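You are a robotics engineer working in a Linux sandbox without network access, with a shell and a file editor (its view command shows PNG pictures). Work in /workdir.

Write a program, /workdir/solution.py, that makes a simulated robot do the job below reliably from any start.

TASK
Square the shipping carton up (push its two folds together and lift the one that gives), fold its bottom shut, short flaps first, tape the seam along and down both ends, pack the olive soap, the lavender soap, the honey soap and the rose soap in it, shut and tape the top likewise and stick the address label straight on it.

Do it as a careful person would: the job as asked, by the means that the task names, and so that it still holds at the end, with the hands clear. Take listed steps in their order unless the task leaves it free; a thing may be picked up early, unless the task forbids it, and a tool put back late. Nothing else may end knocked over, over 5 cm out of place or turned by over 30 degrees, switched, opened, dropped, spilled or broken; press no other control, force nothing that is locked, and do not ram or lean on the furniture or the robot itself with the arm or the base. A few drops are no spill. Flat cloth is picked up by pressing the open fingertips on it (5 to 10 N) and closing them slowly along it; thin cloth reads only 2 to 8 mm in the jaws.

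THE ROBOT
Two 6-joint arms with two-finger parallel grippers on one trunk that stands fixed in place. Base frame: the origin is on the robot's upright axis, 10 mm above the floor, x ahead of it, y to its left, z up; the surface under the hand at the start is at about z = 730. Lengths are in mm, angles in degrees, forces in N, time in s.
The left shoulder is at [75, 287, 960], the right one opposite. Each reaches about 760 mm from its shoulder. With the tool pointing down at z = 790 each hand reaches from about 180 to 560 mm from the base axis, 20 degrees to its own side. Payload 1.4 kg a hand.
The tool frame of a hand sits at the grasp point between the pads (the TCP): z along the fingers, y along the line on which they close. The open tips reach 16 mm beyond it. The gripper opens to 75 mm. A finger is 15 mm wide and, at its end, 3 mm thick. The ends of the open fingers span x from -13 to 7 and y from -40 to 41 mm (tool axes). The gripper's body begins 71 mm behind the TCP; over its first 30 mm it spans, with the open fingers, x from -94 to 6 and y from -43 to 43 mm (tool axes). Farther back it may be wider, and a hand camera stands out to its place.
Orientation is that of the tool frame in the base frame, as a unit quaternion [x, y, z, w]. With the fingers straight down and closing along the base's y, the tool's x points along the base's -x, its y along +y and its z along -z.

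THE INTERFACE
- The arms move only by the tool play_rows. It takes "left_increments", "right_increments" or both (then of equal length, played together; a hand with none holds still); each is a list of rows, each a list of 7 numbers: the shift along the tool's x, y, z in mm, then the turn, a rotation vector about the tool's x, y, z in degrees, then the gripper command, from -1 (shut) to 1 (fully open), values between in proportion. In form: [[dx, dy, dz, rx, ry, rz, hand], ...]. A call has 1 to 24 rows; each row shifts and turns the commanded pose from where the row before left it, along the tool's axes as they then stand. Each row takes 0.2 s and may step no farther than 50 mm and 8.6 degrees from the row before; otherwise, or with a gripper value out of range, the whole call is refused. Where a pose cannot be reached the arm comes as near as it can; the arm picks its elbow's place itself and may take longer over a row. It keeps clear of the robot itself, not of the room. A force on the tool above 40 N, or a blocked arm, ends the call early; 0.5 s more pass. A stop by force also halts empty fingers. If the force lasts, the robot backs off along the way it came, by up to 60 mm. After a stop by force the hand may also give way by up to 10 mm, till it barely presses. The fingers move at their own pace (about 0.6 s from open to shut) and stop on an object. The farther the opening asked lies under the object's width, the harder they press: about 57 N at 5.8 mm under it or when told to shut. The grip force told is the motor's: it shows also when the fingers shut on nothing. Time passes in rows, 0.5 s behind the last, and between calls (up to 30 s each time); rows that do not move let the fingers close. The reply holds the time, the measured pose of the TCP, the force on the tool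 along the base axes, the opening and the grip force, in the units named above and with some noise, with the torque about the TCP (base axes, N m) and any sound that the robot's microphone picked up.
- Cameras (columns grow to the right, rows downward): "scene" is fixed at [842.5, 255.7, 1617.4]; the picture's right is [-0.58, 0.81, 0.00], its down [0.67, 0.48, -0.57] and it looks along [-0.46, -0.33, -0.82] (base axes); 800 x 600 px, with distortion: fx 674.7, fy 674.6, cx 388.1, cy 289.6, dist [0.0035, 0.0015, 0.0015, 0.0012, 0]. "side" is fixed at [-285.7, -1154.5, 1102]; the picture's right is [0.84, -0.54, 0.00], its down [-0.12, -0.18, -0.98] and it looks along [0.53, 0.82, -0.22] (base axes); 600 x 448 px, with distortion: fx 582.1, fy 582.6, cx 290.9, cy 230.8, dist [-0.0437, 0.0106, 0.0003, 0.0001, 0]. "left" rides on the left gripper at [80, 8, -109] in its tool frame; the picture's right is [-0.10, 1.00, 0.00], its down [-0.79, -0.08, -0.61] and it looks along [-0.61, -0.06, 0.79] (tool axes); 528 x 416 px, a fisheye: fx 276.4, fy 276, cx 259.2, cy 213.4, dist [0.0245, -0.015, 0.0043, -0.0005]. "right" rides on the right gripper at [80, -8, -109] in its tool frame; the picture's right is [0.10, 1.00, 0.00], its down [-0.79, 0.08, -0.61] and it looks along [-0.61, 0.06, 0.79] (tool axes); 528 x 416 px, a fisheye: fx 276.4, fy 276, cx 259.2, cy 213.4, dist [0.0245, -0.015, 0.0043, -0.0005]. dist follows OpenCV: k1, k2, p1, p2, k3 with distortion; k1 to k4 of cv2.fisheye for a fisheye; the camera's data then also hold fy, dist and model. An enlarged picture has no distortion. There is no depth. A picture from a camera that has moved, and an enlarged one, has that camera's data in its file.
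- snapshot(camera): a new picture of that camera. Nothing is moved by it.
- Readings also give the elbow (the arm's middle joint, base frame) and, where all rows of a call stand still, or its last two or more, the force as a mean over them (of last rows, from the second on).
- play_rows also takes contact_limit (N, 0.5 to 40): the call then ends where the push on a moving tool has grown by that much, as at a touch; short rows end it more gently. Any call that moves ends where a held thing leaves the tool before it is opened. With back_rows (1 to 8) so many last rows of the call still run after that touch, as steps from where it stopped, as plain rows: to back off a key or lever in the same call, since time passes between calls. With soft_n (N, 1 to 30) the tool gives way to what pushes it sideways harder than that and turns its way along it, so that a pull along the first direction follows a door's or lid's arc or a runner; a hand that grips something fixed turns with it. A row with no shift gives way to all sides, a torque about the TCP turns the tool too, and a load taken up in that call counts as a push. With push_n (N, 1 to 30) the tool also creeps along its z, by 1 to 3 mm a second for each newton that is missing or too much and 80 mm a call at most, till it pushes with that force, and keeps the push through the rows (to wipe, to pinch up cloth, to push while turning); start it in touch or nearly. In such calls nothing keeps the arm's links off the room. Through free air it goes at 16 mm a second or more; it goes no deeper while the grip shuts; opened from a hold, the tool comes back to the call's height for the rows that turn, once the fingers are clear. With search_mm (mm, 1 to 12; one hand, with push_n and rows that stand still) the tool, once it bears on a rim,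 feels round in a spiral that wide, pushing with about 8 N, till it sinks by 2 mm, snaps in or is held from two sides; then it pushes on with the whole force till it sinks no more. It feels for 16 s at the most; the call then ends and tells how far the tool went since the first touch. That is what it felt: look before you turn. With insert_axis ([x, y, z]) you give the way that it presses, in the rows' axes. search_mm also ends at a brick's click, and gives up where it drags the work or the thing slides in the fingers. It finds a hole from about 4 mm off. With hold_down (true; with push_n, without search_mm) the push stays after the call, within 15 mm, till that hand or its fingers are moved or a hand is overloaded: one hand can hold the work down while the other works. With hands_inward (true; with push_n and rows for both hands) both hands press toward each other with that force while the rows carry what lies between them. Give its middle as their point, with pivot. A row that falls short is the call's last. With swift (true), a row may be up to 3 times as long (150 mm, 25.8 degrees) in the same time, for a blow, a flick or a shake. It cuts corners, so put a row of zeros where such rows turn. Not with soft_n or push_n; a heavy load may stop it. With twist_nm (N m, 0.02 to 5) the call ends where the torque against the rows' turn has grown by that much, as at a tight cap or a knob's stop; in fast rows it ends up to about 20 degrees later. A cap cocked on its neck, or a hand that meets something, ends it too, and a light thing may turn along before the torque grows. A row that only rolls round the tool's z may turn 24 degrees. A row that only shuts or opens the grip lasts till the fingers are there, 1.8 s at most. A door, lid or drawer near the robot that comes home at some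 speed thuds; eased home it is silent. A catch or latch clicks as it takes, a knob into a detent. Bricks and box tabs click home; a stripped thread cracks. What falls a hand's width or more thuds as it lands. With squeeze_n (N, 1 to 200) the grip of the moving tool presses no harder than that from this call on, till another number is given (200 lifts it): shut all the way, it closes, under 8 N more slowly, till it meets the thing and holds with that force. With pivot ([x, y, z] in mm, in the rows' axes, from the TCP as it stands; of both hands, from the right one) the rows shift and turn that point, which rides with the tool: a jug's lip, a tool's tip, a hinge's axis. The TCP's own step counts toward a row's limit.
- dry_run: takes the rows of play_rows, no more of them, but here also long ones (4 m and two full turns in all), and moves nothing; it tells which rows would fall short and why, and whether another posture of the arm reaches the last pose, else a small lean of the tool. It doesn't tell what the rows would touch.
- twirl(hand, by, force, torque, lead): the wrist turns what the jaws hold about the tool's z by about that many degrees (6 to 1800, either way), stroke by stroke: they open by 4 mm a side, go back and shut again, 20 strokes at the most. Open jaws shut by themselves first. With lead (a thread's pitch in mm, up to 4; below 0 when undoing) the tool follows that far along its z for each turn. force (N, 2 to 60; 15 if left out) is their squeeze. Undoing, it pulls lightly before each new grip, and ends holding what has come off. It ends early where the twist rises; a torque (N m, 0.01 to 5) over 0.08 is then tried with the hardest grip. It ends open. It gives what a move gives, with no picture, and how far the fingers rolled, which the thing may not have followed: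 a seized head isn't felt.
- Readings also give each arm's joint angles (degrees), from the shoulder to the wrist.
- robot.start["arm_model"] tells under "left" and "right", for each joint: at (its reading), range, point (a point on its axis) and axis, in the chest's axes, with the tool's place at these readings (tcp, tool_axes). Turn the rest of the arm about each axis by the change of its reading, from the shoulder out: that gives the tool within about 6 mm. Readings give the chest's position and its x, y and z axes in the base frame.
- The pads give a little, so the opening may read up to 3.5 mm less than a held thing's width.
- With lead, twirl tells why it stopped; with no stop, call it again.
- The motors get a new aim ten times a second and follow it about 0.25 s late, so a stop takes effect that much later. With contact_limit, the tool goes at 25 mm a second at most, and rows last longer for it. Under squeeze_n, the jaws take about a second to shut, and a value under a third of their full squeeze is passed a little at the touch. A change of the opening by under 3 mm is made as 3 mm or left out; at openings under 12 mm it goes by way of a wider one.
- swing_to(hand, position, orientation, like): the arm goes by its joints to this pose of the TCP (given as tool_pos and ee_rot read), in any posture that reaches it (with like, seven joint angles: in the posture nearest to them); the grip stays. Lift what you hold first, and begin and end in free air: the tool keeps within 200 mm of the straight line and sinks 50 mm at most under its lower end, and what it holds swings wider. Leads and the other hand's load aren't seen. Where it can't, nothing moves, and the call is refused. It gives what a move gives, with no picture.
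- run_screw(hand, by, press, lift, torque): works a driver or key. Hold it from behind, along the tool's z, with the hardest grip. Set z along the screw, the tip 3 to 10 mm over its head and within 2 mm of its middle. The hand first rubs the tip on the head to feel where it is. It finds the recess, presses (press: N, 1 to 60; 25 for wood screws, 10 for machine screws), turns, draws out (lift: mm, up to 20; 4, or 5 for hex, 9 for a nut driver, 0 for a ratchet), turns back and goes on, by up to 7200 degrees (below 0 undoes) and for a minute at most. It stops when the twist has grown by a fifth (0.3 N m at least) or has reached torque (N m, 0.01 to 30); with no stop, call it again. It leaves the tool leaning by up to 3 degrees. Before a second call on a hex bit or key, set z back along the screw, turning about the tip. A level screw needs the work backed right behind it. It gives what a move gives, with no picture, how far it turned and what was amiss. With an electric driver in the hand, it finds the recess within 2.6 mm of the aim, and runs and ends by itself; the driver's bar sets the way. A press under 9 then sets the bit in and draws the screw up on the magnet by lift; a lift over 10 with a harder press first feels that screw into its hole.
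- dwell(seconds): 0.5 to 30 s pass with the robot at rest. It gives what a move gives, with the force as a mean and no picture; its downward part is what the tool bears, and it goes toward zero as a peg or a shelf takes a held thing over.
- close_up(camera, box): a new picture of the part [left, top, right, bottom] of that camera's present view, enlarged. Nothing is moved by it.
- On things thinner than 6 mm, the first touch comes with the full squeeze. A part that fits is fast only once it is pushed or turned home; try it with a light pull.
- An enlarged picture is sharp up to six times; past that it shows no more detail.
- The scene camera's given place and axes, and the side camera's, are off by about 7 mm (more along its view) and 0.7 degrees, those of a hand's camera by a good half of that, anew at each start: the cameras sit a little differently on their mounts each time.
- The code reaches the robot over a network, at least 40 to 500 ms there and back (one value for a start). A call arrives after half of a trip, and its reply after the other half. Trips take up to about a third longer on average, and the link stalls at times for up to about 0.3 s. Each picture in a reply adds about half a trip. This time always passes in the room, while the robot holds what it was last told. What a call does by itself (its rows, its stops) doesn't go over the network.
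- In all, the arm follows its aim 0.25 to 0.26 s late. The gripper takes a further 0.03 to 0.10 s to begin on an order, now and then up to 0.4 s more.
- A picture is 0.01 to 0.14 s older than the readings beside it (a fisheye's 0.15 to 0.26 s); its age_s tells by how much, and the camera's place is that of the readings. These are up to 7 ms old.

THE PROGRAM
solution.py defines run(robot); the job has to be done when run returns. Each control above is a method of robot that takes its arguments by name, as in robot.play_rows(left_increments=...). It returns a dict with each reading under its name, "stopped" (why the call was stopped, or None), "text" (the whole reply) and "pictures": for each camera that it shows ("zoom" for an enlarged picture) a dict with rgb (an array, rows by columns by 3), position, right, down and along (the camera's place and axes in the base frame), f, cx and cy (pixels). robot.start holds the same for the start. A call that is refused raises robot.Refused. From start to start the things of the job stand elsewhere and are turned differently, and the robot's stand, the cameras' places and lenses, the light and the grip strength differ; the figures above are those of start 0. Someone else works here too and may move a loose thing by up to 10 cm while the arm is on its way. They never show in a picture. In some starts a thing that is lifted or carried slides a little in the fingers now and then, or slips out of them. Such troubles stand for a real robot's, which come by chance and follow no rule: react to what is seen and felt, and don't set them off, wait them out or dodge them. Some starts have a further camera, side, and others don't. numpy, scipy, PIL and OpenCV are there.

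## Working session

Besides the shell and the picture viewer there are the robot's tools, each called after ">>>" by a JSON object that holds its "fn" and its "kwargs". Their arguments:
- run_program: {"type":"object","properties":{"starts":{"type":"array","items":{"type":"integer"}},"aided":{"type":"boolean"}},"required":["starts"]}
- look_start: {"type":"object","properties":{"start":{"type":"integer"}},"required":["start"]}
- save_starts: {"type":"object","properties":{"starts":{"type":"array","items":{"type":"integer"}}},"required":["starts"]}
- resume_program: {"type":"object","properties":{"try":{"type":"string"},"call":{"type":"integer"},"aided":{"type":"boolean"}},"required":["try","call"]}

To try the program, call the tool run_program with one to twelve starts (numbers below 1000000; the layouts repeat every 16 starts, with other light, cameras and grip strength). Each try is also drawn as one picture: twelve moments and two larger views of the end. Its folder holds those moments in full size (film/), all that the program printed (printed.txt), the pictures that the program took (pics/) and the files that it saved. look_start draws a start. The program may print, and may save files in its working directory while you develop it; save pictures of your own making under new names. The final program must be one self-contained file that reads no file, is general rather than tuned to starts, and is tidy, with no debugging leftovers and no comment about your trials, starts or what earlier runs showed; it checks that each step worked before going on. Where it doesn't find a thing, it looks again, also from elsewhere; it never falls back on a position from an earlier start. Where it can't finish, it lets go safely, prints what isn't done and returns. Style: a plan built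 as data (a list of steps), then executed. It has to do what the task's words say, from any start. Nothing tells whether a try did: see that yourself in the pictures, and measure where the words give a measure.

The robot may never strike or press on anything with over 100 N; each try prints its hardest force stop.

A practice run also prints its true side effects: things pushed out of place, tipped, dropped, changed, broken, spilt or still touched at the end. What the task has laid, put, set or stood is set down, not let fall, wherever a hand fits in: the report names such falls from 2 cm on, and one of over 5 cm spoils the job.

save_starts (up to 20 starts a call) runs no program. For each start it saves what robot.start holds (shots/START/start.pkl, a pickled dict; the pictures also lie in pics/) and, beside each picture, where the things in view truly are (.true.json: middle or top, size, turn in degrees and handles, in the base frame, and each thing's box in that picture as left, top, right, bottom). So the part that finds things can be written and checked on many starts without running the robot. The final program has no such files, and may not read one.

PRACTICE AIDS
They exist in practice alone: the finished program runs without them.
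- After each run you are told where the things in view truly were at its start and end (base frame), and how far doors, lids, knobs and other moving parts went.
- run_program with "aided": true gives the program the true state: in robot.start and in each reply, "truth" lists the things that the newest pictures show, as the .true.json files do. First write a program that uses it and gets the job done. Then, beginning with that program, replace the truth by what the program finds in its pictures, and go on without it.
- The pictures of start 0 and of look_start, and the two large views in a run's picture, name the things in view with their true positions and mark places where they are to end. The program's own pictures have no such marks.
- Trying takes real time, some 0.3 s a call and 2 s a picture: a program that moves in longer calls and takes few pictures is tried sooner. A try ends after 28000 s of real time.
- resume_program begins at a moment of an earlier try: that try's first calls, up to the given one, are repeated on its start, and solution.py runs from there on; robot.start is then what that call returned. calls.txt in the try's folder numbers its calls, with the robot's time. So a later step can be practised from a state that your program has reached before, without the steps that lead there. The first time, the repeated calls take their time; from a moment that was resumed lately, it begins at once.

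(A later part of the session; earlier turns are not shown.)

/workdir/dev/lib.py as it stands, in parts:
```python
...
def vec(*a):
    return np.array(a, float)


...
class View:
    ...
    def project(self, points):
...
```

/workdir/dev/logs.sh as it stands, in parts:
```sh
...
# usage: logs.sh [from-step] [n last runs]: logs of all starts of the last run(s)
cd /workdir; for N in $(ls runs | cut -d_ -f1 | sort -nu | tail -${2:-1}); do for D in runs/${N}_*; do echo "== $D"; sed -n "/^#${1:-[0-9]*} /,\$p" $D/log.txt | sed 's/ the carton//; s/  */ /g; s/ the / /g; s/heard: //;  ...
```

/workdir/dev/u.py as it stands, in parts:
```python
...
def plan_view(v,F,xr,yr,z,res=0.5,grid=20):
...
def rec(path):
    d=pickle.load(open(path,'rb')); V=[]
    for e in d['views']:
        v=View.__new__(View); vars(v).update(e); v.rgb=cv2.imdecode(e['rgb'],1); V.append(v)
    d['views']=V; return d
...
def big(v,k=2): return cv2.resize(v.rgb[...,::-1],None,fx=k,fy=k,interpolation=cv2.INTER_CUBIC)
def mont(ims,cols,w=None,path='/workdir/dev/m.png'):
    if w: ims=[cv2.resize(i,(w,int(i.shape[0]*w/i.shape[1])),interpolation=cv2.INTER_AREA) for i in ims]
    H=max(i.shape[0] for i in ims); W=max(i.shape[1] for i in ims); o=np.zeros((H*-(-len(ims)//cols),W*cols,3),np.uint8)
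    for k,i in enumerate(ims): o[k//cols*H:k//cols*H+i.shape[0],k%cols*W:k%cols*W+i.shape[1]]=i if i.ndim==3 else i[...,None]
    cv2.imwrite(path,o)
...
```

>>> {"fn": "run_program", "kwargs": {"starts": [110,96,99,101,102,104], "aided": true}}

```text
start 110: the program ran to its end; ended at 458 s after 266 calls; force stops 0; side effects: so gun on the floor; picture: runs/079_start110/film.png
truly, at the start (base frame, mm): shipping carton middle [494.0, -123.0, 738.0], turned -72.0 degrees; olive soap middle [399.0, 35.0, 753.0], turned -161.0 degrees; shipping carton inside top [456.0, -135.0, 815.0], turned -72.0 degrees; lavender soap middle [402.0, 225.0, 753.0], turned 18.0 degrees; honey soap middle [543.0, 87.0, 753.0], turned 28.0 degrees; rose soap middle [531.0, 189.0, 753.0], turned -90.0 degrees; address label middle [598.0, 263.0, 811.0], turned -77.0 degrees; shipping carton left bottom flap middle [407.0, -114.0, 745.0], turned to 0.0 degrees (shut 90.0, open 0.0); shipping carton front bottom flap middle [414.0, -149.0, 738.0], turned to 0.0 degrees (shut 90.0, open 0.0); shipping carton left wall middle [483.0, -89.0, 745.0], turned to 2.0 degrees (shut 90.0, open 0.0); shipping carton back bottom flap middle [460.0, -291.0, 747.0], turned to 0.0 degrees (shut 90.0, open 0.0); shipping carton left top flap middle [559.0, -65.0, 745.0], turned to 0.0 degrees (shut 90.0, open 0.0); shipping carton front top flap middle [573.0, -97.0, 738.0], turned to 0.0 degrees (shut 90.0, open 0.0); shipping carton right bottom flap middle [474.0, -324.0, 741.0], turned to -0.0 degrees (shut 90.0, open 0.0); shipping carton back wall middle [540.0, -266.0, 747.0], turned to 178.0 degrees (shut 90.0, open 0.0); shipping carton right wall middle [550.0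, -299.0, 741.0], turned to 2.0 degrees (shut 90.0, open 0.0)
truly, at the end (base frame, mm): shipping carton middle [443.0, -115.0, 738.0], turned -97.0 degrees; olive soap middle [398.0, 39.0, 753.0], turned -165.0 degrees; shipping carton inside top [404.0, -111.0, 815.0], turned -97.0 degrees; lavender soap middle [402.0, 225.0, 753.0], turned 18.0 degrees; honey soap middle [543.0, 87.0, 753.0], turned 28.0 degrees; rose soap middle [531.0, 189.0, 753.0], turned -90.0 degrees; address label middle [598.0, 263.0, 811.0], turned -77.0 degrees; shipping carton back bottom flap middle [343.0, -255.0, 747.0], turned to 0.0 degrees (shut 90.0, open 0.0); shipping carton right bottom flap middle [343.0, -290.0, 741.0], turned to -0.0 degrees (shut 90.0, open 0.0); shipping carton back wall middle [426.0, -264.0, 747.0], turned to 178.0 degrees (shut 90.0, open 0.0); shipping carton right wall middle [422.0, -299.0, 741.0], turned to 2.0 degrees (shut 90.0, open 0.0); shipping carton right top flap middle [502.0, -308.0, 741.0], turned to -0.0 degrees (shut 90.0, open 0.0); shipping carton back top flap middle [509.0, -274.0, 747.0], turned to 0.0 degrees (shut 90.0, open 0.0); shipping carton front bottom flap middle [360.0, -106.0, 738.0], turned to 0.0 degrees (shut 90.0, open 0.0); shipping carton left bottom flap middle [368.0, -71.0, 745.0], turned to 0.0 degrees (shut 90.0, open 0.0); shipping carton left wall middle [447.0, -80.0, 745.0], turned to 2.0 degrees (shut 90.0, open 0.0)
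truly, parts that move: shipping carton left bottom flap turns from 90 (shut) to 0 (open) degrees: 0 at the start, 0 to 0 on the way, 0 at the end; shipping carton front bottom flap turns from 90 (shut) to 0 (open) degrees: 0 at the start, 0 to 0 on the way, 0 at the end; shipping carton left wall turns from 90 (shut) to 0 (open) degrees: 2 at the start, 2 to 2 on the way, 2 at the end; shipping carton back bottom flap turns from 90 (shut) to 0 (open) degrees: 0 at the start, 0 to 0 on the way, 0 at the end; shipping carton left top flap turns from 90 (shut) to 0 (open) degrees: 0 at the start, 0 to 0 on the way, 0 at the end; shipping carton front top flap turns from 90 (shut) to 0 (open) degrees: 0 at the start, 0 to 0 on the way, 0 at the end; shipping carton right bottom flap turns from 90 (shut) to 0 (open) degrees: -0 at the start, -0 to -0 on the way, -0 at the end; shipping carton back wall turns from 90 (shut) to 0 (open) degrees: 178 at the start, 178 to 178 on the way, 178 at the end
Could not drop: let fall
Could not drop: the gun is not to be seen
Could not drop: the tape gun is not to be made out
Could not drop: no hand can move the tape gun

start 96: the program ran to its end; ended at 359 s after 180 calls; force stops 0; side effects: none; picture: runs/079_start96/film.png
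truly, at the start (base frame, mm): shipping carton middle [339.0, -184.0, 741.0], turned -44.0 degrees; olive soap middle [295.0, 46.0, 756.0], turned -157.0 degrees; shipping carton inside top [312.0, -213.0, 818.0], turned -44.0 degrees; lavender soap middle [471.0, 208.0, 756.0], turned -164.0 degrees; honey soap middle [444.0, 40.0, 756.0], turned -55.0 degrees; rose soap middle [320.0, 248.0, 756.0], turned 90.0 degrees; address label middle [560.0, 27.0, 814.0], turned -119.0 degrees; shipping carton left wall middle [314.0, -160.0, 747.0], turned to 2.0 degrees (shut 90.0, open 0.0); shipping carton left top flap middle [369.0, -102.0, 747.0], turned to 0.0 degrees (shut 90.0, open 0.0); shipping carton left bottom flap middle [258.0, -217.0, 747.0], turned to 0.0 degrees (shut 90.0, open 0.0); shipping carton front top flap middle [397.0, -124.0, 741.0], turned to 0.0 degrees (shut 90.0, open 0.0); shipping carton front bottom flap middle [281.0, -245.0, 741.0], turned to 0.0 degrees (shut 90.0, open 0.0); shipping carton back wall middle [447.0, -289.0, 750.0], turned to 178.0 degrees (shut 90.0, open 0.0); shipping carton back top flap middle [505.0, -228.0, 750.0], turned to 0.0 degrees (shut 90.0, open 0.0); shipping carton back bottom flap middle [389.0, -349.0, 750.0], turned to 0.0 degrees (shut 90.0, open 0.0); shipping carton right wall middle [472.0, -313.0, 743.0], turned to 2.0 degrees (shut 90.0, open 0.0)
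truly, at the end (base frame, mm): shipping carton middle [327.0, -182.0, 741.0], turned -37.0 degrees; olive soap middle [295.0, 46.0, 756.0], turned -157.0 degrees; shipping carton inside top [303.0, -213.0, 818.0], turned -37.0 degrees; lavender soap middle [471.0, 208.0, 756.0], turned -164.0 degrees; honey soap middle [444.0, 40.0, 756.0], turned -55.0 degrees; rose soap middle [320.0, 248.0, 756.0], turned 90.0 degrees; address label middle [560.0, 27.0, 814.0], turned -119.0 degrees; red tape gun middle [283.0, -377.0, 766.0], turned -48.0 degrees; shipping carton front bottom flap middle [276.0, -248.0, 741.0], turned to 0.3 degrees (shut 90.0, open 0.0); shipping carton left bottom flap middle [250.0, -224.0, 747.0], turned to 0.1 degrees (shut 90.0, open 0.0); shipping carton back bottom flap middle [395.0, -339.0, 750.0], turned to -0.7 degrees (shut 90.0, open 0.0); shipping carton left wall middle [299.0, -160.0, 747.0], turned to 2.0 degrees (shut 90.0, open 0.0); shipping carton back wall middle [446.0, -272.0, 750.0], turned to 178.0 degrees (shut 90.0, open 0.0); shipping carton right bottom flap middle [425.0, -357.0, 744.0], turned to 0.7 degrees (shut 90.0, open 0.0); shipping carton right wall middle [474.0, -294.0, 743.0], turned to 2.0 degrees (shut 90.0, open 0.0); shipping carton left top flap middle [347.0, -97.0, 748.0], turned to -0.5 degrees (shut 90.0, open 0.0)
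truly, parts that move: shipping carton left wall turns from 90 (shut) to 0 (open) degrees: 2 at the start, 2 to 2 on the way, 2 at the end; shipping carton left top flap turns from 90 (shut) to 0 (open) degrees: 0 at the start, -0.5 to 0 on the way, -0.5 at the end; shipping carton left bottom flap turns from 90 (shut) to 0 (open) degrees: 0 at the start, 0 to 0.1 on the way, 0.1 at the end; shipping carton front top flap turns from 90 (shut) to 0 (open) degrees: 0 at the start, 0 to 0.6 on the way, 0.6 at the end; shipping carton front bottom flap turns from 90 (shut) to 0 (open) degrees: 0 at the start, 0 to 0.3 on the way, 0.3 at the end; shipping carton back wall turns from 90 (shut) to 0 (open) degrees: 178 at the start, 178 to 178 on the way, 178 at the end; shipping carton back top flap turns from 90 (shut) to 0 (open) degrees: 0 at the start, 0 to 0 on the way, -0 at the end; shipping carton back bottom flap turns from 90 (shut) to 0 (open) degrees: 0 at the start, -0.7 to 0 on the way, -0.7 at the end
Could not drop: let fall
Could not drop: the tape gun is not in the fingers
Could not drop: the tape gun is not in the fingers
Could not drop: the tape gun is not in the fingers

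start 99: the program ran to its end; ended at 387 s after 221 calls; force stops 0; side effects: none; picture: runs/079_start99/film.png
truly, at the start (base frame, mm): shipping carton middle [515.0, -267.0, 749.0], turned -105.0 degrees; olive soap middle [543.0, 121.0, 764.0], turned 179.0 degrees; shipping carton inside top [476.0, -257.0, 826.0], turned -105.0 degrees; lavender soap middle [307.0, -134.0, 764.0], turned -113.0 degrees; honey soap middle [420.0, -49.0, 764.0], turned 175.0 degrees; rose soap middle [399.0, 103.0, 764.0], turned 24.0 degrees; address label middle [560.0, -14.0, 822.0], turned -110.0 degrees; shipping carton front bottom flap middle [434.0, -245.0, 749.0], turned to 0.0 degrees (shut 90.0, open 0.0); shipping carton left bottom flap middle [446.0, -213.0, 756.0], turned to 0.0 degrees (shut 90.0, open 0.0); shipping carton back bottom flap middle [395.0, -390.0, 758.0], turned to 0.0 degrees (shut 90.0, open 0.0); shipping carton right bottom flap middle [389.0, -425.0, 752.0], turned to -0.0 degrees (shut 90.0, open 0.0); shipping carton left wall middle [524.0, -233.0, 756.0], turned to 2.0 degrees (shut 90.0, open 0.0); shipping carton back wall middle [476.0, -412.0, 758.0], turned to 178.0 degrees (shut 90.0, open 0.0); shipping carton right wall middle [466.0, -446.0, 752.0], turned to 2.0 degrees (shut 90.0, open 0.0); label feeder middle [595.0, -27.0, 785.0], turned -110.0 degrees; shipping carton left top flap middle [601.0, -254.0, 756.0], turned to 0.0 degrees (shut 90.0, open 0.0)
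truly, at the end (base frame, mm): shipping carton middle [514.0, -267.0, 749.0], turned -105.0 degrees; olive soap middle [543.0, 121.0, 764.0], turned 179.0 degrees; shipping carton inside top [476.0, -257.0, 826.0], turned -105.0 degrees; lavender soap middle [307.0, -134.0, 764.0], turned -113.0 degrees; honey soap middle [420.0, -49.0, 764.0], turned 175.0 degrees; rose soap middle [399.0, 103.0, 764.0], turned 24.0 degrees; address label middle [560.0, -14.0, 822.0], turned -110.0 degrees; shipping carton back bottom flap middle [395.0, -390.0, 758.0], turned to 0.2 degrees (shut 90.0, open 0.0); shipping carton front bottom flap middle [433.0, -245.0, 749.0], turned to 0.1 degrees (shut 90.0, open 0.0); shipping carton right bottom flap middle [389.0, -425.0, 752.0], turned to 0.2 degrees (shut 90.0, open 0.0); shipping carton left bottom flap middle [446.0, -212.0, 756.0], turned to 0.2 degrees (shut 90.0, open 0.0); shipping carton back wall middle [476.0, -412.0, 758.0], turned to 178.0 degrees (shut 90.0, open 0.0); shipping carton right wall middle [467.0, -446.0, 752.0], turned to 2.0 degrees (shut 90.0, open 0.0); shipping carton left wall middle [523.0, -233.0, 756.0], turned to 2.0 degrees (shut 90.0, open 0.0); shipping carton back top flap middle [557.0, -433.0, 758.0], turned to 0.3 degrees (shut 90.0, open 0.0); shipping carton right top flap middle [544.0, -466.0, 752.0], turned to 0.1 degrees (shut 90.0, open 0.0)
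truly, parts that move: shipping carton front bottom flap turns from 90 (shut) to 0 (open) degrees: 0 at the start, 0 to 0.1 on the way, 0.1 at the end; shipping carton left bottom flap turns from 90 (shut) to 0 (open) degrees: 0 at the start, 0 to 0.2 on the way, 0.2 at the end; shipping carton back bottom flap turns from 90 (shut) to 0 (open) degrees: 0 at the start, 0 to 0.2 on the way, 0.2 at the end; shipping carton right bottom flap turns from 90 (shut) to 0 (open) degrees: -0 at the start, -0 to 0.2 on the way, 0.2 at the end; shipping carton left wall turns from 90 (shut) to 0 (open) degrees: 2 at the start, 2 to 2 on the way, 2 at the end; shipping carton back wall turns from 90 (shut) to 0 (open) degrees: 178 at the start, 178 to 178 on the way, 178 at the end; shipping carton right wall turns from 90 (shut) to 0 (open) degrees: 2 at the start, 2 to 2 on the way, 2 at the end; shipping carton left top flap turns from 90 (shut) to 0 (open) degrees: 0 at the start, -0.1 to 0 on the way, -0.1 at the end
Could not drop: let fall
Could not drop: the gun is not to be seen
Could not drop: the gun is not to be seen
Could not drop: the gun is not to be seen

start 101: the program ran to its end; ended at 569 s after 307 calls; force stops 0; side effects: none; picture: runs/079_start101/film.png
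truly, at the start (base frame, mm): shipping carton middle [401.0, -272.0, 732.0], turned -91.0 degrees; olive soap middle [611.0, -16.0, 747.0], turned 19.0 degrees; shipping carton inside top [361.0, -271.0, 809.0], turned -91.0 degrees; lavender soap middle [478.0, 59.0, 747.0], turned -28.0 degrees; honey soap middle [386.0, 126.0, 747.0], turned -104.0 degrees; rose soap middle [430.0, -64.0, 747.0], turned -99.0 degrees; address label middle [609.0, -186.0, 805.0], turned -88.0 degrees; shipping carton left bottom flap middle [322.0, -235.0, 739.0], turned to 0.0 degrees (shut 90.0, open 0.0); shipping carton front bottom flap middle [317.0, -270.0, 732.0], turned to 0.0 degrees (shut 90.0, open 0.0); shipping carton left wall middle [402.0, -237.0, 739.0], turned to 2.0 degrees (shut 90.0, open 0.0); shipping carton back bottom flap middle [314.0, -420.0, 741.0], turned to 0.0 degrees (shut 90.0, open 0.0); shipping carton back wall middle [397.0, -422.0, 741.0], turned to 178.0 degrees (shut 90.0, open 0.0); shipping carton left top flap middle [482.0, -239.0, 739.0], turned to 0.0 degrees (shut 90.0, open 0.0); shipping carton right bottom flap middle [317.0, -455.0, 735.0], turned to -0.0 degrees (shut 90.0, open 0.0); shipping carton front top flap middle [485.0, -274.0, 732.0], turned to 0.0 degrees (shut 90.0, open 0.0); shipping carton right wall middle [397.0, -457.0, 735.0], turned to 2.0 degrees (shut 90.0, open 0.0)
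truly, at the end (base frame, mm): shipping carton middle [424.0, -489.0, 733.0], turned -120.0 degrees; olive soap middle [611.0, -16.0, 747.0], turned 19.0 degrees; shipping carton inside top [389.0, -470.0, 810.0], turned -120.0 degrees; lavender soap middle [478.0, 59.0, 747.0], turned -28.0 degrees; honey soap middle [386.0, 126.0, 747.0], turned -104.0 degrees; rose soap middle [428.0, -61.0, 747.0], turned -99.0 degrees; address label middle [609.0, -186.0, 805.0], turned -88.0 degrees; red tape gun middle [478.0, -678.0, 770.0], turned -3.0 degrees; shipping carton back top flap middle [421.0, -661.0, 741.0], turned to 0.5 degrees (shut 90.0, open 0.0); shipping carton back wall middle [348.0, -619.0, 741.0], turned to 178.0 degrees (shut 90.0, open 0.0); shipping carton right top flap middle [400.0, -689.0, 734.0], turned to -0.1 degrees (shut 90.0, open 0.0); shipping carton front top flap middle [496.0, -531.0, 733.0], turned to 0.1 degrees (shut 90.0, open 0.0); shipping carton right wall middle [331.0, -649.0, 734.0], turned to 2.0 degrees (shut 90.0, open 0.0); shipping carton left top flap middle [511.0, -499.0, 740.0], turned to -0.2 degrees (shut 90.0, open 0.0); shipping carton left wall middle [441.0, -459.0, 740.0], turned to 2.0 degrees (shut 90.0, open 0.0); shipping carton back bottom flap middle [276.0, -577.0, 741.0], turned to -0.3 degrees (shut 90.0, open 0.0)
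truly, parts that move: shipping carton left bottom flap turns from 90 (shut) to 0 (open) degrees: 0 at the start, -0.4 to 0.1 on the way, -0 at the end; shipping carton front bottom flap turns from 90 (shut) to 0 (open) degrees: 0 at the start, 0 to 0.3 on the way, 0.1 at the end; shipping carton left wall turns from 90 (shut) to 0 (open) degrees: 2 at the start, 2 to 2 on the way, 2 at the end; shipping carton back bottom flap turns from 90 (shut) to 0 (open) degrees: 0 at the start, -0.3 to 0.5 on the way, -0.3 at the end; shipping carton back wall turns from 90 (shut) to 0 (open) degrees: 178 at the start, 178 to 178 on the way, 178 at the end; shipping carton left top flap turns from 90 (shut) to 0 (open) degrees: 0 at the start, -0.4 to 0 on the way, -0.2 at the end; shipping carton right bottom flap turns from 90 (shut) to 0 (open) degrees: -0 at the start, -0.1 to 0.6 on the way, 0.6 at the end; shipping carton front top flap turns from 90 (shut) to 0 (open) degrees: 0 at the start, 0 to 0.8 on the way, 0.1 at the end
Could not drop: let fall
Could not drop: the tape gun is not to be made out
Could not drop: stopped in row 1 (right hand): the held thing left the tool; the commanded pose is now the measured one
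Could not drop: let fall

start 102: the program ran to its end; ended at 449 s after 264 calls; force stops 0; side effects: none; picture: runs/079_start102/film.png
truly, at the start (base frame, mm): shipping carton middle [485.0, -192.0, 739.0], turned -54.0 degrees; olive soap middle [400.0, 18.0, 754.0], turned 35.0 degrees; shipping carton inside top [453.0, -216.0, 816.0], turned -54.0 degrees; lavender soap middle [531.0, 22.0, 754.0], turned -22.0 degrees; honey soap middle [545.0, 196.0, 754.0], turned -164.0 degrees; rose soap middle [573.0, 100.0, 754.0], turned -12.0 degrees; address label middle [650.0, -15.0, 813.0], turned -88.0 degrees; shipping carton left bottom flap middle [400.0, -211.0, 746.0], turned to 0.0 degrees (shut 90.0, open 0.0); shipping carton front bottom flap middle [418.0, -242.0, 739.0], turned to 0.0 degrees (shut 90.0, open 0.0); shipping carton left wall middle [464.0, -164.0, 746.0], turned to 2.0 degrees (shut 90.0, open 0.0); shipping carton left top flap middle [529.0, -117.0, 746.0], turned to 0.0 degrees (shut 90.0, open 0.0); shipping carton back bottom flap middle [506.0, -363.0, 748.0], turned to 0.0 degrees (shut 90.0, open 0.0); shipping carton front top flap middle [553.0, -143.0, 739.0], turned to 0.0 degrees (shut 90.0, open 0.0); shipping carton back wall middle [574.0, -313.0, 748.0], turned to 178.0 degrees (shut 90.0, open 0.0); shipping carton right bottom flap middle [530.0, -389.0, 742.0], turned to -0.0 degrees (shut 90.0, open 0.0); shipping carton back top flap middle [641.0, -264.0, 748.0], turned to 0.0 degrees (shut 90.0, open 0.0)
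truly, at the end (base frame, mm): shipping carton middle [485.0, -192.0, 739.0], turned -54.0 degrees; olive soap middle [400.0, 18.0, 754.0], turned 35.0 degrees; shipping carton inside top [453.0, -216.0, 816.0], turned -54.0 degrees; lavender soap middle [531.0, 22.0, 754.0], turned -22.0 degrees; honey soap middle [545.0, 196.0, 754.0], turned -164.0 degrees; rose soap middle [573.0, 100.0, 754.0], turned -12.0 degrees; address label middle [650.0, -15.0, 813.0], turned -88.0 degrees; shipping carton left bottom flap middle [400.0, -211.0, 746.0], turned to 0.0 degrees (shut 90.0, open 0.0); shipping carton front bottom flap middle [418.0, -242.0, 739.0], turned to 0.0 degrees (shut 90.0, open 0.0); shipping carton back bottom flap middle [506.0, -363.0, 748.0], turned to 0.0 degrees (shut 90.0, open 0.0); shipping carton left wall middle [464.0, -164.0, 746.0], turned to 2.0 degrees (shut 90.0, open 0.0); shipping carton right bottom flap middle [530.0, -389.0, 742.0], turned to -0.0 degrees (shut 90.0, open 0.0); shipping carton back wall middle [574.0, -313.0, 748.0], turned to 178.0 degrees (shut 90.0, open 0.0); shipping carton left top flap middle [529.0, -117.0, 746.0], turned to 0.0 degrees (shut 90.0, open 0.0); shipping carton front top flap middle [553.0, -143.0, 739.0], turned to 0.0 degrees (shut 90.0, open 0.0); shipping carton back top flap middle [641.0, -264.0, 748.0], turned to 0.0 degrees (shut 90.0, open 0.0)
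truly, parts that move: shipping carton left bottom flap turns from 90 (shut) to 0 (open) degrees: 0 at the start, 0 to 0 on the way, 0 at the end; shipping carton front bottom flap turns from 90 (shut) to 0 (open) degrees: 0 at the start, 0 to 0 on the way, 0 at the end; shipping carton left wall turns from 90 (shut) to 0 (open) degrees: 2 at the start, 2 to 2 on the way, 2 at the end; shipping carton left top flap turns from 90 (shut) to 0 (open) degrees: 0 at the start, 0 to 0 on the way, 0 at the end; shipping carton back bottom flap turns from 90 (shut) to 0 (open) degrees: 0 at the start, 0 to 0 on the way, 0 at the end; shipping carton front top flap turns from 90 (shut) to 0 (open) degrees: 0 at the start, 0 to 0 on the way, 0 at the end; shipping carton back wall turns from 90 (shut) to 0 (open) degrees: 178 at the start, 178 to 178 on the way, 178 at the end; shipping carton right bottom flap turns from 90 (shut) to 0 (open) degrees: -0 at the start, -0 to -0 on the way, -0 at the end
Could not drop: let fall
Could not drop: stopped in row 6 (right hand): the held thing left the tool; the commanded pose is now the measured one
Could not drop: let fall
Could not drop: no hand can move the tape gun
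Could not drop: no hand can move the tape gun

start 104: the program ran to its end; ended at 370 s after 177 calls; force stops 0; side effects: none; picture: runs/079_start104/film.png
truly, at the start (base frame, mm): shipping carton middle [393.0, -225.0, 747.0], turned -97.0 degrees; olive soap middle [328.0, -25.0, 762.0], turned -4.0 degrees; shipping carton inside top [354.0, -220.0, 824.0], turned -97.0 degrees; lavender soap middle [314.0, 105.0, 762.0], turned 53.0 degrees; honey soap middle [452.0, -41.0, 762.0], turned -11.0 degrees; rose soap middle [459.0, 60.0, 762.0], turned -23.0 degrees; address label middle [564.0, -20.0, 820.0], turned -97.0 degrees; shipping carton left bottom flap middle [318.0, -180.0, 754.0], turned to 0.0 degrees (shut 90.0, open 0.0); shipping carton front bottom flap middle [310.0, -214.0, 747.0], turned to 0.0 degrees (shut 90.0, open 0.0); shipping carton left wall middle [397.0, -190.0, 754.0], turned to 2.0 degrees (shut 90.0, open 0.0); shipping carton back bottom flap middle [291.0, -363.0, 756.0], turned to 0.0 degrees (shut 90.0, open 0.0); shipping carton left top flap middle [477.0, -201.0, 754.0], turned to 0.0 degrees (shut 90.0, open 0.0); shipping carton back wall middle [374.0, -374.0, 756.0], turned to 178.0 degrees (shut 90.0, open 0.0); shipping carton front top flap middle [476.0, -236.0, 747.0], turned to 0.0 degrees (shut 90.0, open 0.0); shipping carton right bottom flap middle [290.0, -398.0, 750.0], turned to -0.0 degrees (shut 90.0, open 0.0); shipping carton right wall middle [369.0, -409.0, 750.0], turned to 2.0 degrees (shut 90.0, open 0.0)
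truly, at the end (base frame, mm): olive soap middle [328.0, -25.0, 762.0], turned -4.0 degrees; shipping carton inside top [354.0, -220.0, 824.0], turned -97.0 degrees; lavender soap middle [314.0, 105.0, 762.0], turned 53.0 degrees; honey soap middle [452.0, -41.0, 762.0], turned -11.0 degrees; rose soap middle [459.0, 60.0, 762.0], turned -23.0 degrees; address label middle [564.0, -20.0, 820.0], turned -97.0 degrees; shipping carton back bottom flap middle [291.0, -363.0, 756.0], turned to 0.0 degrees (shut 90.0, open 0.0); shipping carton back wall middle [374.0, -374.0, 756.0], turned to 178.0 degrees (shut 90.0, open 0.0); shipping carton right bottom flap middle [290.0, -398.0, 750.0], turned to -0.0 degrees (shut 90.0, open 0.0); shipping carton front bottom flap middle [310.0, -214.0, 747.0], turned to 0.0 degrees (shut 90.0, open 0.0); shipping carton left bottom flap middle [318.0, -180.0, 754.0], turned to 0.0 degrees (shut 90.0, open 0.0); shipping carton right wall middle [369.0, -409.0, 750.0], turned to 2.0 degrees (shut 90.0, open 0.0); shipping carton left wall middle [397.0, -190.0, 754.0], turned to 2.0 degrees (shut 90.0, open 0.0); shipping carton back top flap middle [457.0, -384.0, 756.0], turned to 0.0 degrees (shut 90.0, open 0.0); shipping carton right top flap middle [449.0, -419.0, 750.0], turned to -0.0 degrees (shut 90.0, open 0.0); shipping carton front top flap middle [476.0, -236.0, 747.0], turned to 0.0 degrees (shut 90.0, open 0.0)
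truly, parts that move: shipping carton left bottom flap turns from 90 (shut) to 0 (open) degrees: 0 at the start, 0 to 0 on the way, 0 at the end; shipping carton front bottom flap turns from 90 (shut) to 0 (open) degrees: 0 at the start, 0 to 0 on the way, 0 at the end; shipping carton left wall turns from 90 (shut) to 0 (open) degrees: 2 at the start, 2 to 2 on the way, 2 at the end; shipping carton back bottom flap turns from 90 (shut) to 0 (open) degrees: 0 at the start, 0 to 0 on the way, 0 at the end; shipping carton left top flap turns from 90 (shut) to 0 (open) degrees: 0 at the start, 0 to 0 on the way, 0 at the end; shipping carton back wall turns from 90 (shut) to 0 (open) degrees: 178 at the start, 178 to 178 on the way, 178 at the end; shipping carton front top flap turns from 90 (shut) to 0 (open) degrees: 0 at the start, 0 to 0 on the way, 0 at the end; shipping carton right bottom flap turns from 90 (shut) to 0 (open) degrees: -0 at the start, -0 to -0 on the way, -0 at the end
Could not drop: let fall
Could not drop: the tape gun is not to be made out
Could not drop: the gun is not to be seen
Could not drop: the gun is not to be seen
```

```bash
cd /workdir; for s in 110 96 99 101 102 104; do echo "== $s"; grep -v "carton\|^ *slid[e]* *r:\|^slid" runs/079_start$s/log.txt | sed 's/TROUBLE/T/; s/@.*//; s/^ *//' | cut -c1-80 | tr '\n' '|'; echo; done
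```

```text
== 110
#0 [58] drop|[61] 1v 758,-380,24 t0+/0 e 7 q 94/3|slide r 599,-364,765 0,0,54 at 12,0,30 tilt 54|[66] 1v 757,-380,24 t0+/0 e 7 q 57/3|[68] slide |r 680,-426,768 e-1,-1,0 0d F1,-1,1 M-13,26,2 w21.8|[70] slid |r 557,-442,768 e1,-1,0 1d F4,-1,1 M-10,20,-12 w21.8|[76] 1v 602,-363,54 t0+/0 e 5 q 53/2|[80] 1v 602,-363,54 t0+/0 e 6 q 37/1|[84] held 18,-4,3 q 58/0|[87] heard: thud, thud, thud|T [90] let fall |[104] 1v 504,-341,-172 t90+/91 e 458 q 3/0|[107] 2v 472,-52,70 t176+/91 e 549 q 0/0|[125] 8v 1140,209,58 t90+/91 e 981 q 4/0|T [125] the gun is not to be seen |[136] 1v 324,-715,-130 t0+/91 e 359 q 0/0|[139] 2v 296,-266,162 t90+/91 e 455 q 5/0|[157] 8v 208,363,-91 t90+/91 e 1140 q 6/0|[160] 1v 154,472,90 t176+/91 e 1048 q 17/0|[163] 2v 176,474,38 t90-/91 e 1109 q 15/2|[181] 8v 210,510,-148 t90-/91 e 1203 q 7/1|[184] 1v 174,525,-172 t90-/91 e 1180 q 20/0|[187] 2v 215,524,-166 t90-/91 e 1183 q 21/0|[205] 8v 179,518,-175 t0+/91 e 1178 q 9/0|T [205] the tape gun is not to be made out |[216] 1v 132,519,-174 t90-/91 e 1177 q 20/0|[219] 2v 266,536,21 t90-/91 e 1167 q 20/0|[237] 8v 202,515,-147 t90-/91 e 1212 q 12/0|[240] 1v 151,494,20 t90+/91 e 1167 q 19/0|[243] 2v 268,537,23 t90-/91 e 1164 q 20/0|[261] 8v 208,519,-146 t90-/91 e 1215 q 12/0|T [261] no hand can move the tape gun |GAVE UP|
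== 96
#0 [58] drop|[61] 1v 369,-548,8 t0+/0 e 3 q 93/3|[65] 1v 370,-548,9 t0+/0 e 2 q 77/1|[69] held -8,8,0 q 68/0|[72] heard: thud|T [75] let fall |[87] 1v 269,-331,-87 t90-/176 e 84 q 25/8|[90] 2v 273,-367,-64 t90+/176 e 33 q 31/13|[108] 8v 296,-385,-48 t176+/176 e 8 q 33/12|[111] 1v 300,-372,-46 t90+/176 e 16 q 65/10|[114] 1v 300,-373,-47 t90+/176 e 14 q 65/9|slide r 309,-556,785 88,-18,-8 at 88,54,29 tilt 2|[120] slide |r 285,-362,828 e-3,0,1 0d F0,0,0 M2,-1,4 w0.0|T [121] the tape gun is not in the fingers |[133] 1v 301,-387,-47 t176+/176 e 5 q 46/27|[136] 2v 300,-387,-47 t176+/176 e 5 q 53/19|[139] 1v 297,-374,-48 t90+/176 e 15 q 63/11|[142] 1v 297,-375,-49 t90+/176 e 14 q 64/13|slide r 309,-556,785 90,1,11 at 88,54,29 tilt 2|[147] slide |r 282,-364,829 e-3,0,2 0d F0,0,0 M-2,4,-2 w0.0|T [148] the tape gun is not in the fingers |[160] 1v 302,-388,-48 t176+/176 e 2 q 48/27|[163] 2v 300,-386,-47 t176+/176 e 5 q 54/19|[166] 1v 298,-376,-49 t90+/176 e 14 q 64/11|[169] 1v 299,-376,-48 t90+/176 e 13 q 64/12|slide r 309,-556,785 88,-20,-9 at 88,54,29 tilt 2|[174] slide |r 284,-364,827 e-3,1,0 0d F0,0,0 M-1,0,4 w0.0|T [175] the tape gun is not in the fingers |GAVE UP|
== 99
#0 [58] drop|[61] 1v 495,-672,-11 t0+/0 e 4 q 93/3|slide r 393,-679,775 0,0,9 at 31,0,31 tilt 27|[66] 1v 494,-673,-11 t0+/0 e 4 q 68/2|[68] slide |r 423,-669,780 e-2,0,1 0d F-1,0,1 M8,9,-1 w21.8|[70] slid |r 327,-700,780 e1,0,2 0d F-1,4,-1 M-9,22,-4 w21.8|[76] 1v 398,-676,9 t0+/0 e 3 q 92/3|[80] 1v 398,-677,9 t0+/0 e 2 q 80/1|[84] held -18,9,6 q 74/0|[87] heard: thud|T [90] let fall |[101] 1v 442,-652,-2 t90+/176 e 273 q 15/6|[104] 2v 489,-657,147 t90-/176 e 19 q 48/11|[107] 1v 482,-695,167 t176+/176 e 5 q 51/32|[110] 2v 482,-695,166 t176+/176 e 4 q 48/33|[128] 8v 482,-695,166 t176+/176 e 4 q 44/17|[131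] 1v 489,-672,153 t90-/176 e 15 q 54/22|[134] 2v 491,-693,164 t176+/176 e 12 q 47/37|[152] 8v 482,-696,166 t176+/176 e 4 q 42/21|T [152] the gun is not to be seen |[163] 1v 542,-685,152 t90+/176 e 56 q 40/32|[166] 2v 482,-695,166 t176+/176 e 5 q 54/25|[184] 8v 483,-695,167 t176+/176 e 5 q 40/17|T [184] the gun is not to be seen |[195] 1v 544,-688,151 t90+/176 e 57 q 41/33|[198] 2v 481,-695,167 t176+/176 e 4 q 55/25|[216] 8v 481,-696,166 t176+/176 e 4 q 41/17|T [216] the gun is not to be seen |GAVE UP|
== 101
#0 [58] drop|[61] 1v 493,-685,-3 t0+/0 e 8 q 94/3|slide r 368,-722,758 0,0,7 at 31,0,31 tilt 36|[66] 1v 493,-685,-3 t0+/0 e 8 q 61/1|[68] slide |r 422,-692,763 e-1,-1,2 0d F0,0,1 M3,26,1 w21.8|[70] slid |r 300,-742,763 e0,-1,2 0d F1,1,1 M-3,22,-5 w21.8|[76] 1v 372,-721,7 t0+/0 e 8 q 94/2|[80] 1v 371,-721,7 t0+/0 e 9 q 74/1|[84] held 0,-18,5 q 59/0|[87] heard: thud, thud, thud|T [90] let fall |[103] 1v 478,-529,-89 t0+/5 e 243 q 61/1|slide r 365,-645,758 0,0,17 at 219,-33,43 tilt 30|[107] slide |r 437,-648,772 e-2,1,-1 1d F2,-2,0 M10,2,4 w21.8|[109] slid |r 494,-651,772 e2,0,-1 1d F4,-4,0 M5,-28,0 w21.8|[115] 1v 364,-647,-85 t0+/0 e 201 q 66/14|[118] 1v 393,-644,179 t90-/0 e 12 q 82/7|[121] 1v 398,-647,172 t0+/0 e 11 q 86/4|T [121] the tape gun is not to be made out |[133] 1v 395,-649,174 t0+/0 e 11 q 93/2|slide r 338,-706,758 0,0,54 at 33,0,31 tilt 27|[137] slide |r 462,-644,763 e-1,2,2 0d F-1,1,1 M-7,-9,-2 w21.8|[139] slid |r 308,-769,764 e1,-3,3 1d F-2,3,0 M-16,10,-2 w21.8|[145] 1v 339,-711,55 t0+/0 e 10 q 92/2|slide r 362,-705,758 0,0,17 at 220,-32,43 tilt 35|[149] slide |r 440,-637,774 e-2,1,0 0d F1,-1,2 M12,32,5 w24.4|[151] slid |r 487,-708,773 e-2,1,0 1d F-1,0,-1 M-7,4,17 w24.4|[157] 1v 363,-690,9 t0+/0 e 8 q 89/2|[160] 1v 364,-688,11 t0+/0 e 8 q 75/1|[164] held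 6,59,5 q 62/0|[165] stopped in row 1 (right hand): the held thing left the tool|T [165] stopped in row 1 (right hand): the held thing left the tool; the command|[180] 1v 366,-738,10 t0+/0 e 10 q 90/2|[183] 1v 367,-736,11 t0+/0 e 9 q 74/1|[187] held 5,2,5 q 58/0|[189] held 5,2,5 q 58/0|[195] 1v 371,-722,8 t0+/0 e 8 q 73/1|#1 [195] drop|[199] 1v 371,-723,7 t0+/0 e 8 q 90/2|[202] 1v 370,-722,7 t0+/0 e 9 q 76/1|[206] held -16,11,4 q 62/0|[209] heard: thud|T [212] let fall |[225] 1v 355,-127,-157 t0+/103 e 210 q 44/9|[228] 1v 400,-152,19 t90-/103 e 74 q 42/5|[231] 1v 403,-152,19 t90-/103 e 74 q 46/5|slide r 368,-722,788 -30,22,-68 at 32,-2,29 tilt 21|[235] slide |r 338,-170,781 e0,3,0 1d F0,1,2 M-2,-17,1 w54.8|[238] slid |r 338,-657,800 e1,4,3 1d F-1,0,2 M0,-16,5 w54.8|[244] 1v 328,-725,-79 t0+/2 e 12 q 96/1|[247] 1v 330,-726,-79 t0+/2 e 13 q 94/0|slide r 368,-722,758 0,0,7 at 31,0,31 tilt 27|[251] slide |r 306,-662,762 e-1,-1,0 0d F-1,1,3 M6,-16,2 w21.8|[253] slid |r 303,-744,764 e2,-3,2 1d F-1,4,0 M7,-10,-16 w21.8|[259] 1v 371,-730,6 t0+/2 e 11 q 96/1|[263] 1v 366,-730,6 t0+/2 e 12 q 77/0|[267] held 42,-72,1 q 49/0|[269] held 42,-71,1 q 49/0|[275] 1v 370,-726,10 t0+/2 e 13 q 65/1|#2 [275] back|[279] 1v 374,-731,8 t0+/2 e 13 q 96/1|slide r 493,-685,758 0,0,-3 at 31,0,31 tilt 36|[283] 1v 387,-723,9 t0+/2 e 13 q 77/0|[285] slide |r 307,-749,760 e-1,2,-1 1d F-1,1,0 M10,-8,3 w21.8|[287] slid |r 419,-693,763 e-4,-2,2 0d F-2,-3,3 M22,12,9 w21.8|[293] 1v 499,-695,1 t0+/4 e 20 q 94/1|slide r 493,-685,758 0,0,-3 at 31,0,31 tilt 36|[297] 1v 491,-691,-2 t0+/4 e 18 q 70/1|[299] slide |r 431,-705,762 e1,1,1 1d F-1,0,3 M25,10,7 w21.8|[301] slid |r 428,-700,764 e5,-9,3 2d F2,-6,1 M13,5,-7 w21.8|[307] 1v 501,-697,-2 t0+/4 e 20 q 94/1|True|
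== 102
#0 [58] drop|[61] 1v 578,-584,-2 t0+/0 e 12 q 94/3|slide r 468,-621,766 0,0,28 at 31,0,31 tilt 27|[66] 1v 579,-585,-3 t0+/0 e 11 q 69/1|[68] slide |r 506,-592,769 e-2,-1,0 0d F-2,1,0 M-3,-4,-6 w21.8|[70] slid |r 410,-661,770 e-2,0,0 1d F-3,4,0 M-15,6,-5 w21.8|[76] 1v 470,-617,28 t0+/0 e 8 q 94/2|[80] 1v 470,-617,28 t0+/0 e 9 q 81/1|[84] held 1,4,7 q 71/0|T [90] let fall |[101] 1v 312,-320,-180 t0+/176 e 175 q 43/10|[104] 1v 293,-358,124 t176+/176 e 10 q 39/18|[107] 2v 293,-360,124 t176+/176 e 8 q 41/24|[125] 8v 294,-360,124 t176+/176 e 7 q 38/9|[128] 1v 292,-359,125 t176+/176 e 9 q 49/13|slide r 468,-621,808 -25,-113,113 at 33,0,27 tilt 23|[133] slide |r 324,-422,764 e2,-2,0 1d F1,0,4 M16,34,-6 w52.0|[135] slid |r 529,-650,817 e0,0,-1 1d F-5,3,0 M-3,-8,-6 w52.0|[141] 1v 493,-625,161 t90-/90 e 20 q 81/0|[144] 1v 493,-622,161 t90-/90 e 22 q 83/0|slide r 436,-565,803 -64,-67,39 at 143,-3,29 tilt 24|[148] slide |r 457,-613,834 e-1,0,4 0d F-1,1,2 M-5,9,-1 w53.8|[150] slid |r 448,-539,834 e2,-8,4 2d F-3,-2,2 M-8,8,8 w53.8|[156] 1v 431,-591,71 t90-/90 e 7 q 92/2|slide r 431,-511,796 -18,-40,126 at 15,-2,29 tilt 15|[160] slide |r 402,-672,785 e0,-3,1 0d F-1,1,1 M3,11,-1 w33.8|[162] slid |r 492,-571,805 e-1,-1,0 1d F-5,-1,1 M-14,3,6 w33.8|[168] 1v 433,-490,134 t0+/0 e 12 q 94/3|[171] 1v 433,-491,134 t0+/0 e 10 q 92/3|slide r 427,-606,766 0,0,38 at 33,0,31 tilt 27|[175] slide |r 486,-534,770 e0,-1,1 0d F-1,0,1 M13,0,-3 w21.8|[177] slid |r 381,-658,770 e1,-4,1 0d F-2,3,0 M-10,21,-1 w21.8|[183] 1v 430,-608,38 t0+/0 e 7 q 95/2|[186] 1v 430,-606,38 t0+/0 e 9 q 80/1|[190] held -5,8,12 q 72/0|[192] held -5,8,12 q 72/0|[198] 1v 472,-619,27 t0+/0 e 8 q 81/0|#1 [198] drop|[202] 1v 471,-619,27 t0+/0 e 9 q 93/3|[205] 1v 473,-617,28 t0+/0 e 9 q 82/1|[208] stopped in row 6 (right hand):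 the held thing left the tool|T [208] stopped in row 6 (right hand): the held thing left the tool; the command|[220] 1v 470,-620,27 t0+/0 e 10 q 89/2|[223] 1v 471,-618,29 t0+/0 e 10 q 81/1|[227] held -18,11,8 q 74/0|[230] heard: thud|T [233] let fall |[244] 1v 752,-653,53 t90+/0 e 97 q 61/11|[247] 1v 798,-677,69 t0+/0 e 12 q 93/1|[250] 1v 799,-674,69 t0+/0 e 15 q 94/2|T [250] no hand can move the tape gun |[260] 1v 797,-678,69 t0+/0 e 11 q 94/2|T [260] no hand can move the tape gun |GAVE UP|
== 104
#0 [58] drop|[61] 1v 431,-621,4 t0+/0 e 12 q 93/3|slide r 430,-664,772 0,0,14 at 31,0,31 tilt 27|[66] 1v 430,-621,4 t0+/0 e 11 q 68/2|[68] slide |r 362,-635,778 e0,0,2 0d F0,-1,2 M9,14,2 w21.8|[70] slid |r 363,-689,778 e-2,0,2 0d F1,0,4 M-21,20,1 w21.8|[76] 1v 431,-661,14 t0+/0 e 14 q 93/2|[80] 1v 430,-661,14 t0+/0 e 13 q 81/1|[84] held -5,2,8 q 71/0|[86] heard: thud|T [89] let fall |[100] 1v 465,-620,-96 t176+/176 e 274 q 37/26|[103] 2v 434,-617,-96 t0+/176 e 273 q 45/17|[106] 1v 463,-632,-120 t176+/176 e 264 q 59/6|[109] 1v 418,-630,-73 t0+/176 e 256 q 57/2|T [109] the tape gun is not to be made out |[119] 1v 446,-626,-132 t90-/176 e 263 q 31/29|[122] 2v 416,-632,-80 t0+/176 e 260 q 39/35|[140] 8v 409,-668,94 t176+/176 e 23 q 46/20|T [140] the gun is not to be seen |[151] 1v 429,-630,-139 t90-/174 e 270 q 27/32|[154] 2v 368,-409,-6 t176+/176 e 416 q 3/0|[172] 8v 207,395,12 t176+/174 e 1199 q 5/0|T [172] the gun is not to be seen |GAVE UP|
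```

```bash
cd /workdir/dev && cat > t36.py <<'E'
from u import *
ims=[]
for run,n in (('96',111),('96',133),('99',107),('99',163),('101',103),('101',115),('101',231),('104',100),('104',109),('102',104)):
    d=rec(glob.glob(f'/workdir/runs/079_start{run}/rec_{n:04d}*')[0]); v=d['views'][-1]; t=d['allT']['red tape gun']; im=big(v,1)
    u,w=(v.project(vec(*t['centre'])[None])[0]).astype(int); im=cv2.copyMakeBorder(im,150,150,150,150,0)[max(w,0):max(w,0)+300,max(u,0):max(u,0)+300]; ims.append(im)
mont(ims,5,300)
E
python3 t36.py
```

```text
(no output)
```

View /workdir/dev/m.png

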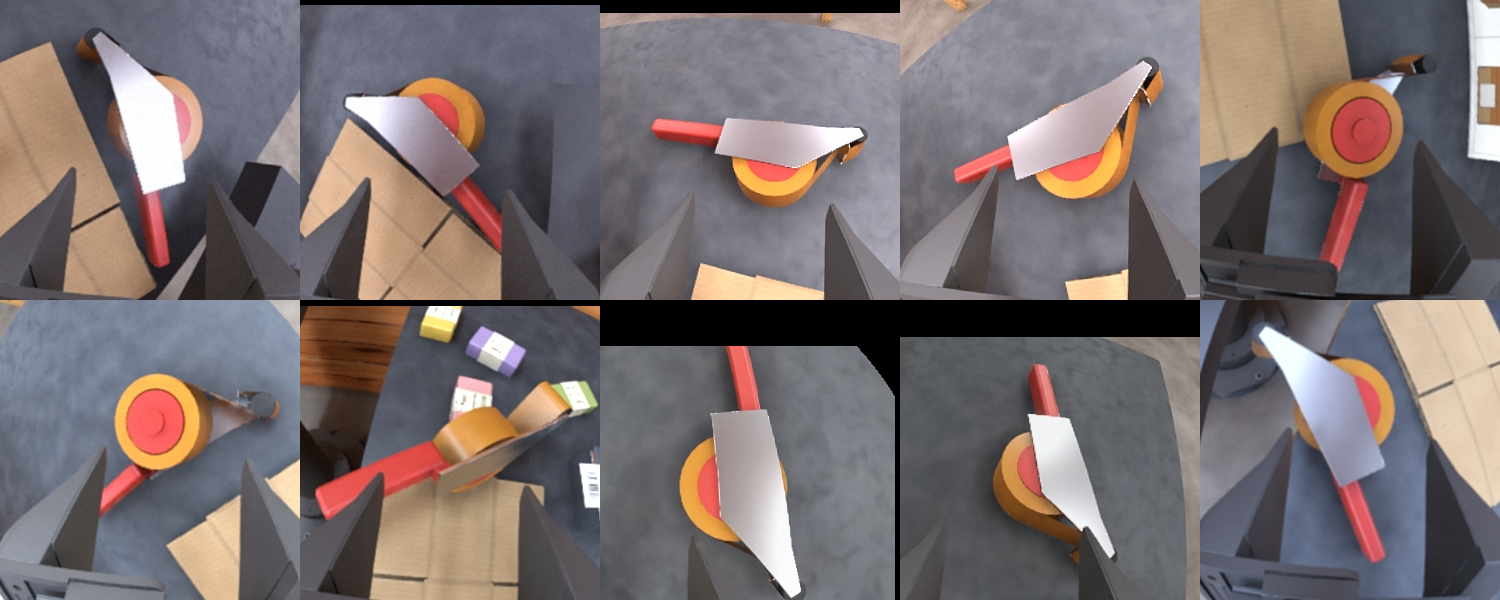

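```bash
cd /workdir/dev && cat > t36.py <<'E'
from u import *
ims=[]
for run,n in (('96',136),('99',110),('99',198)):
    d=rec(glob.glob(f'/workdir/runs/079_start{run}/rec_{n:04d}*')[0]); ims.append(plan_view(d['views'][-1],d['place'],(-90,250),(-70,100),0,0.7))
mont(ims,3)
E
python3 t36.py
```

```text
(no output)
```

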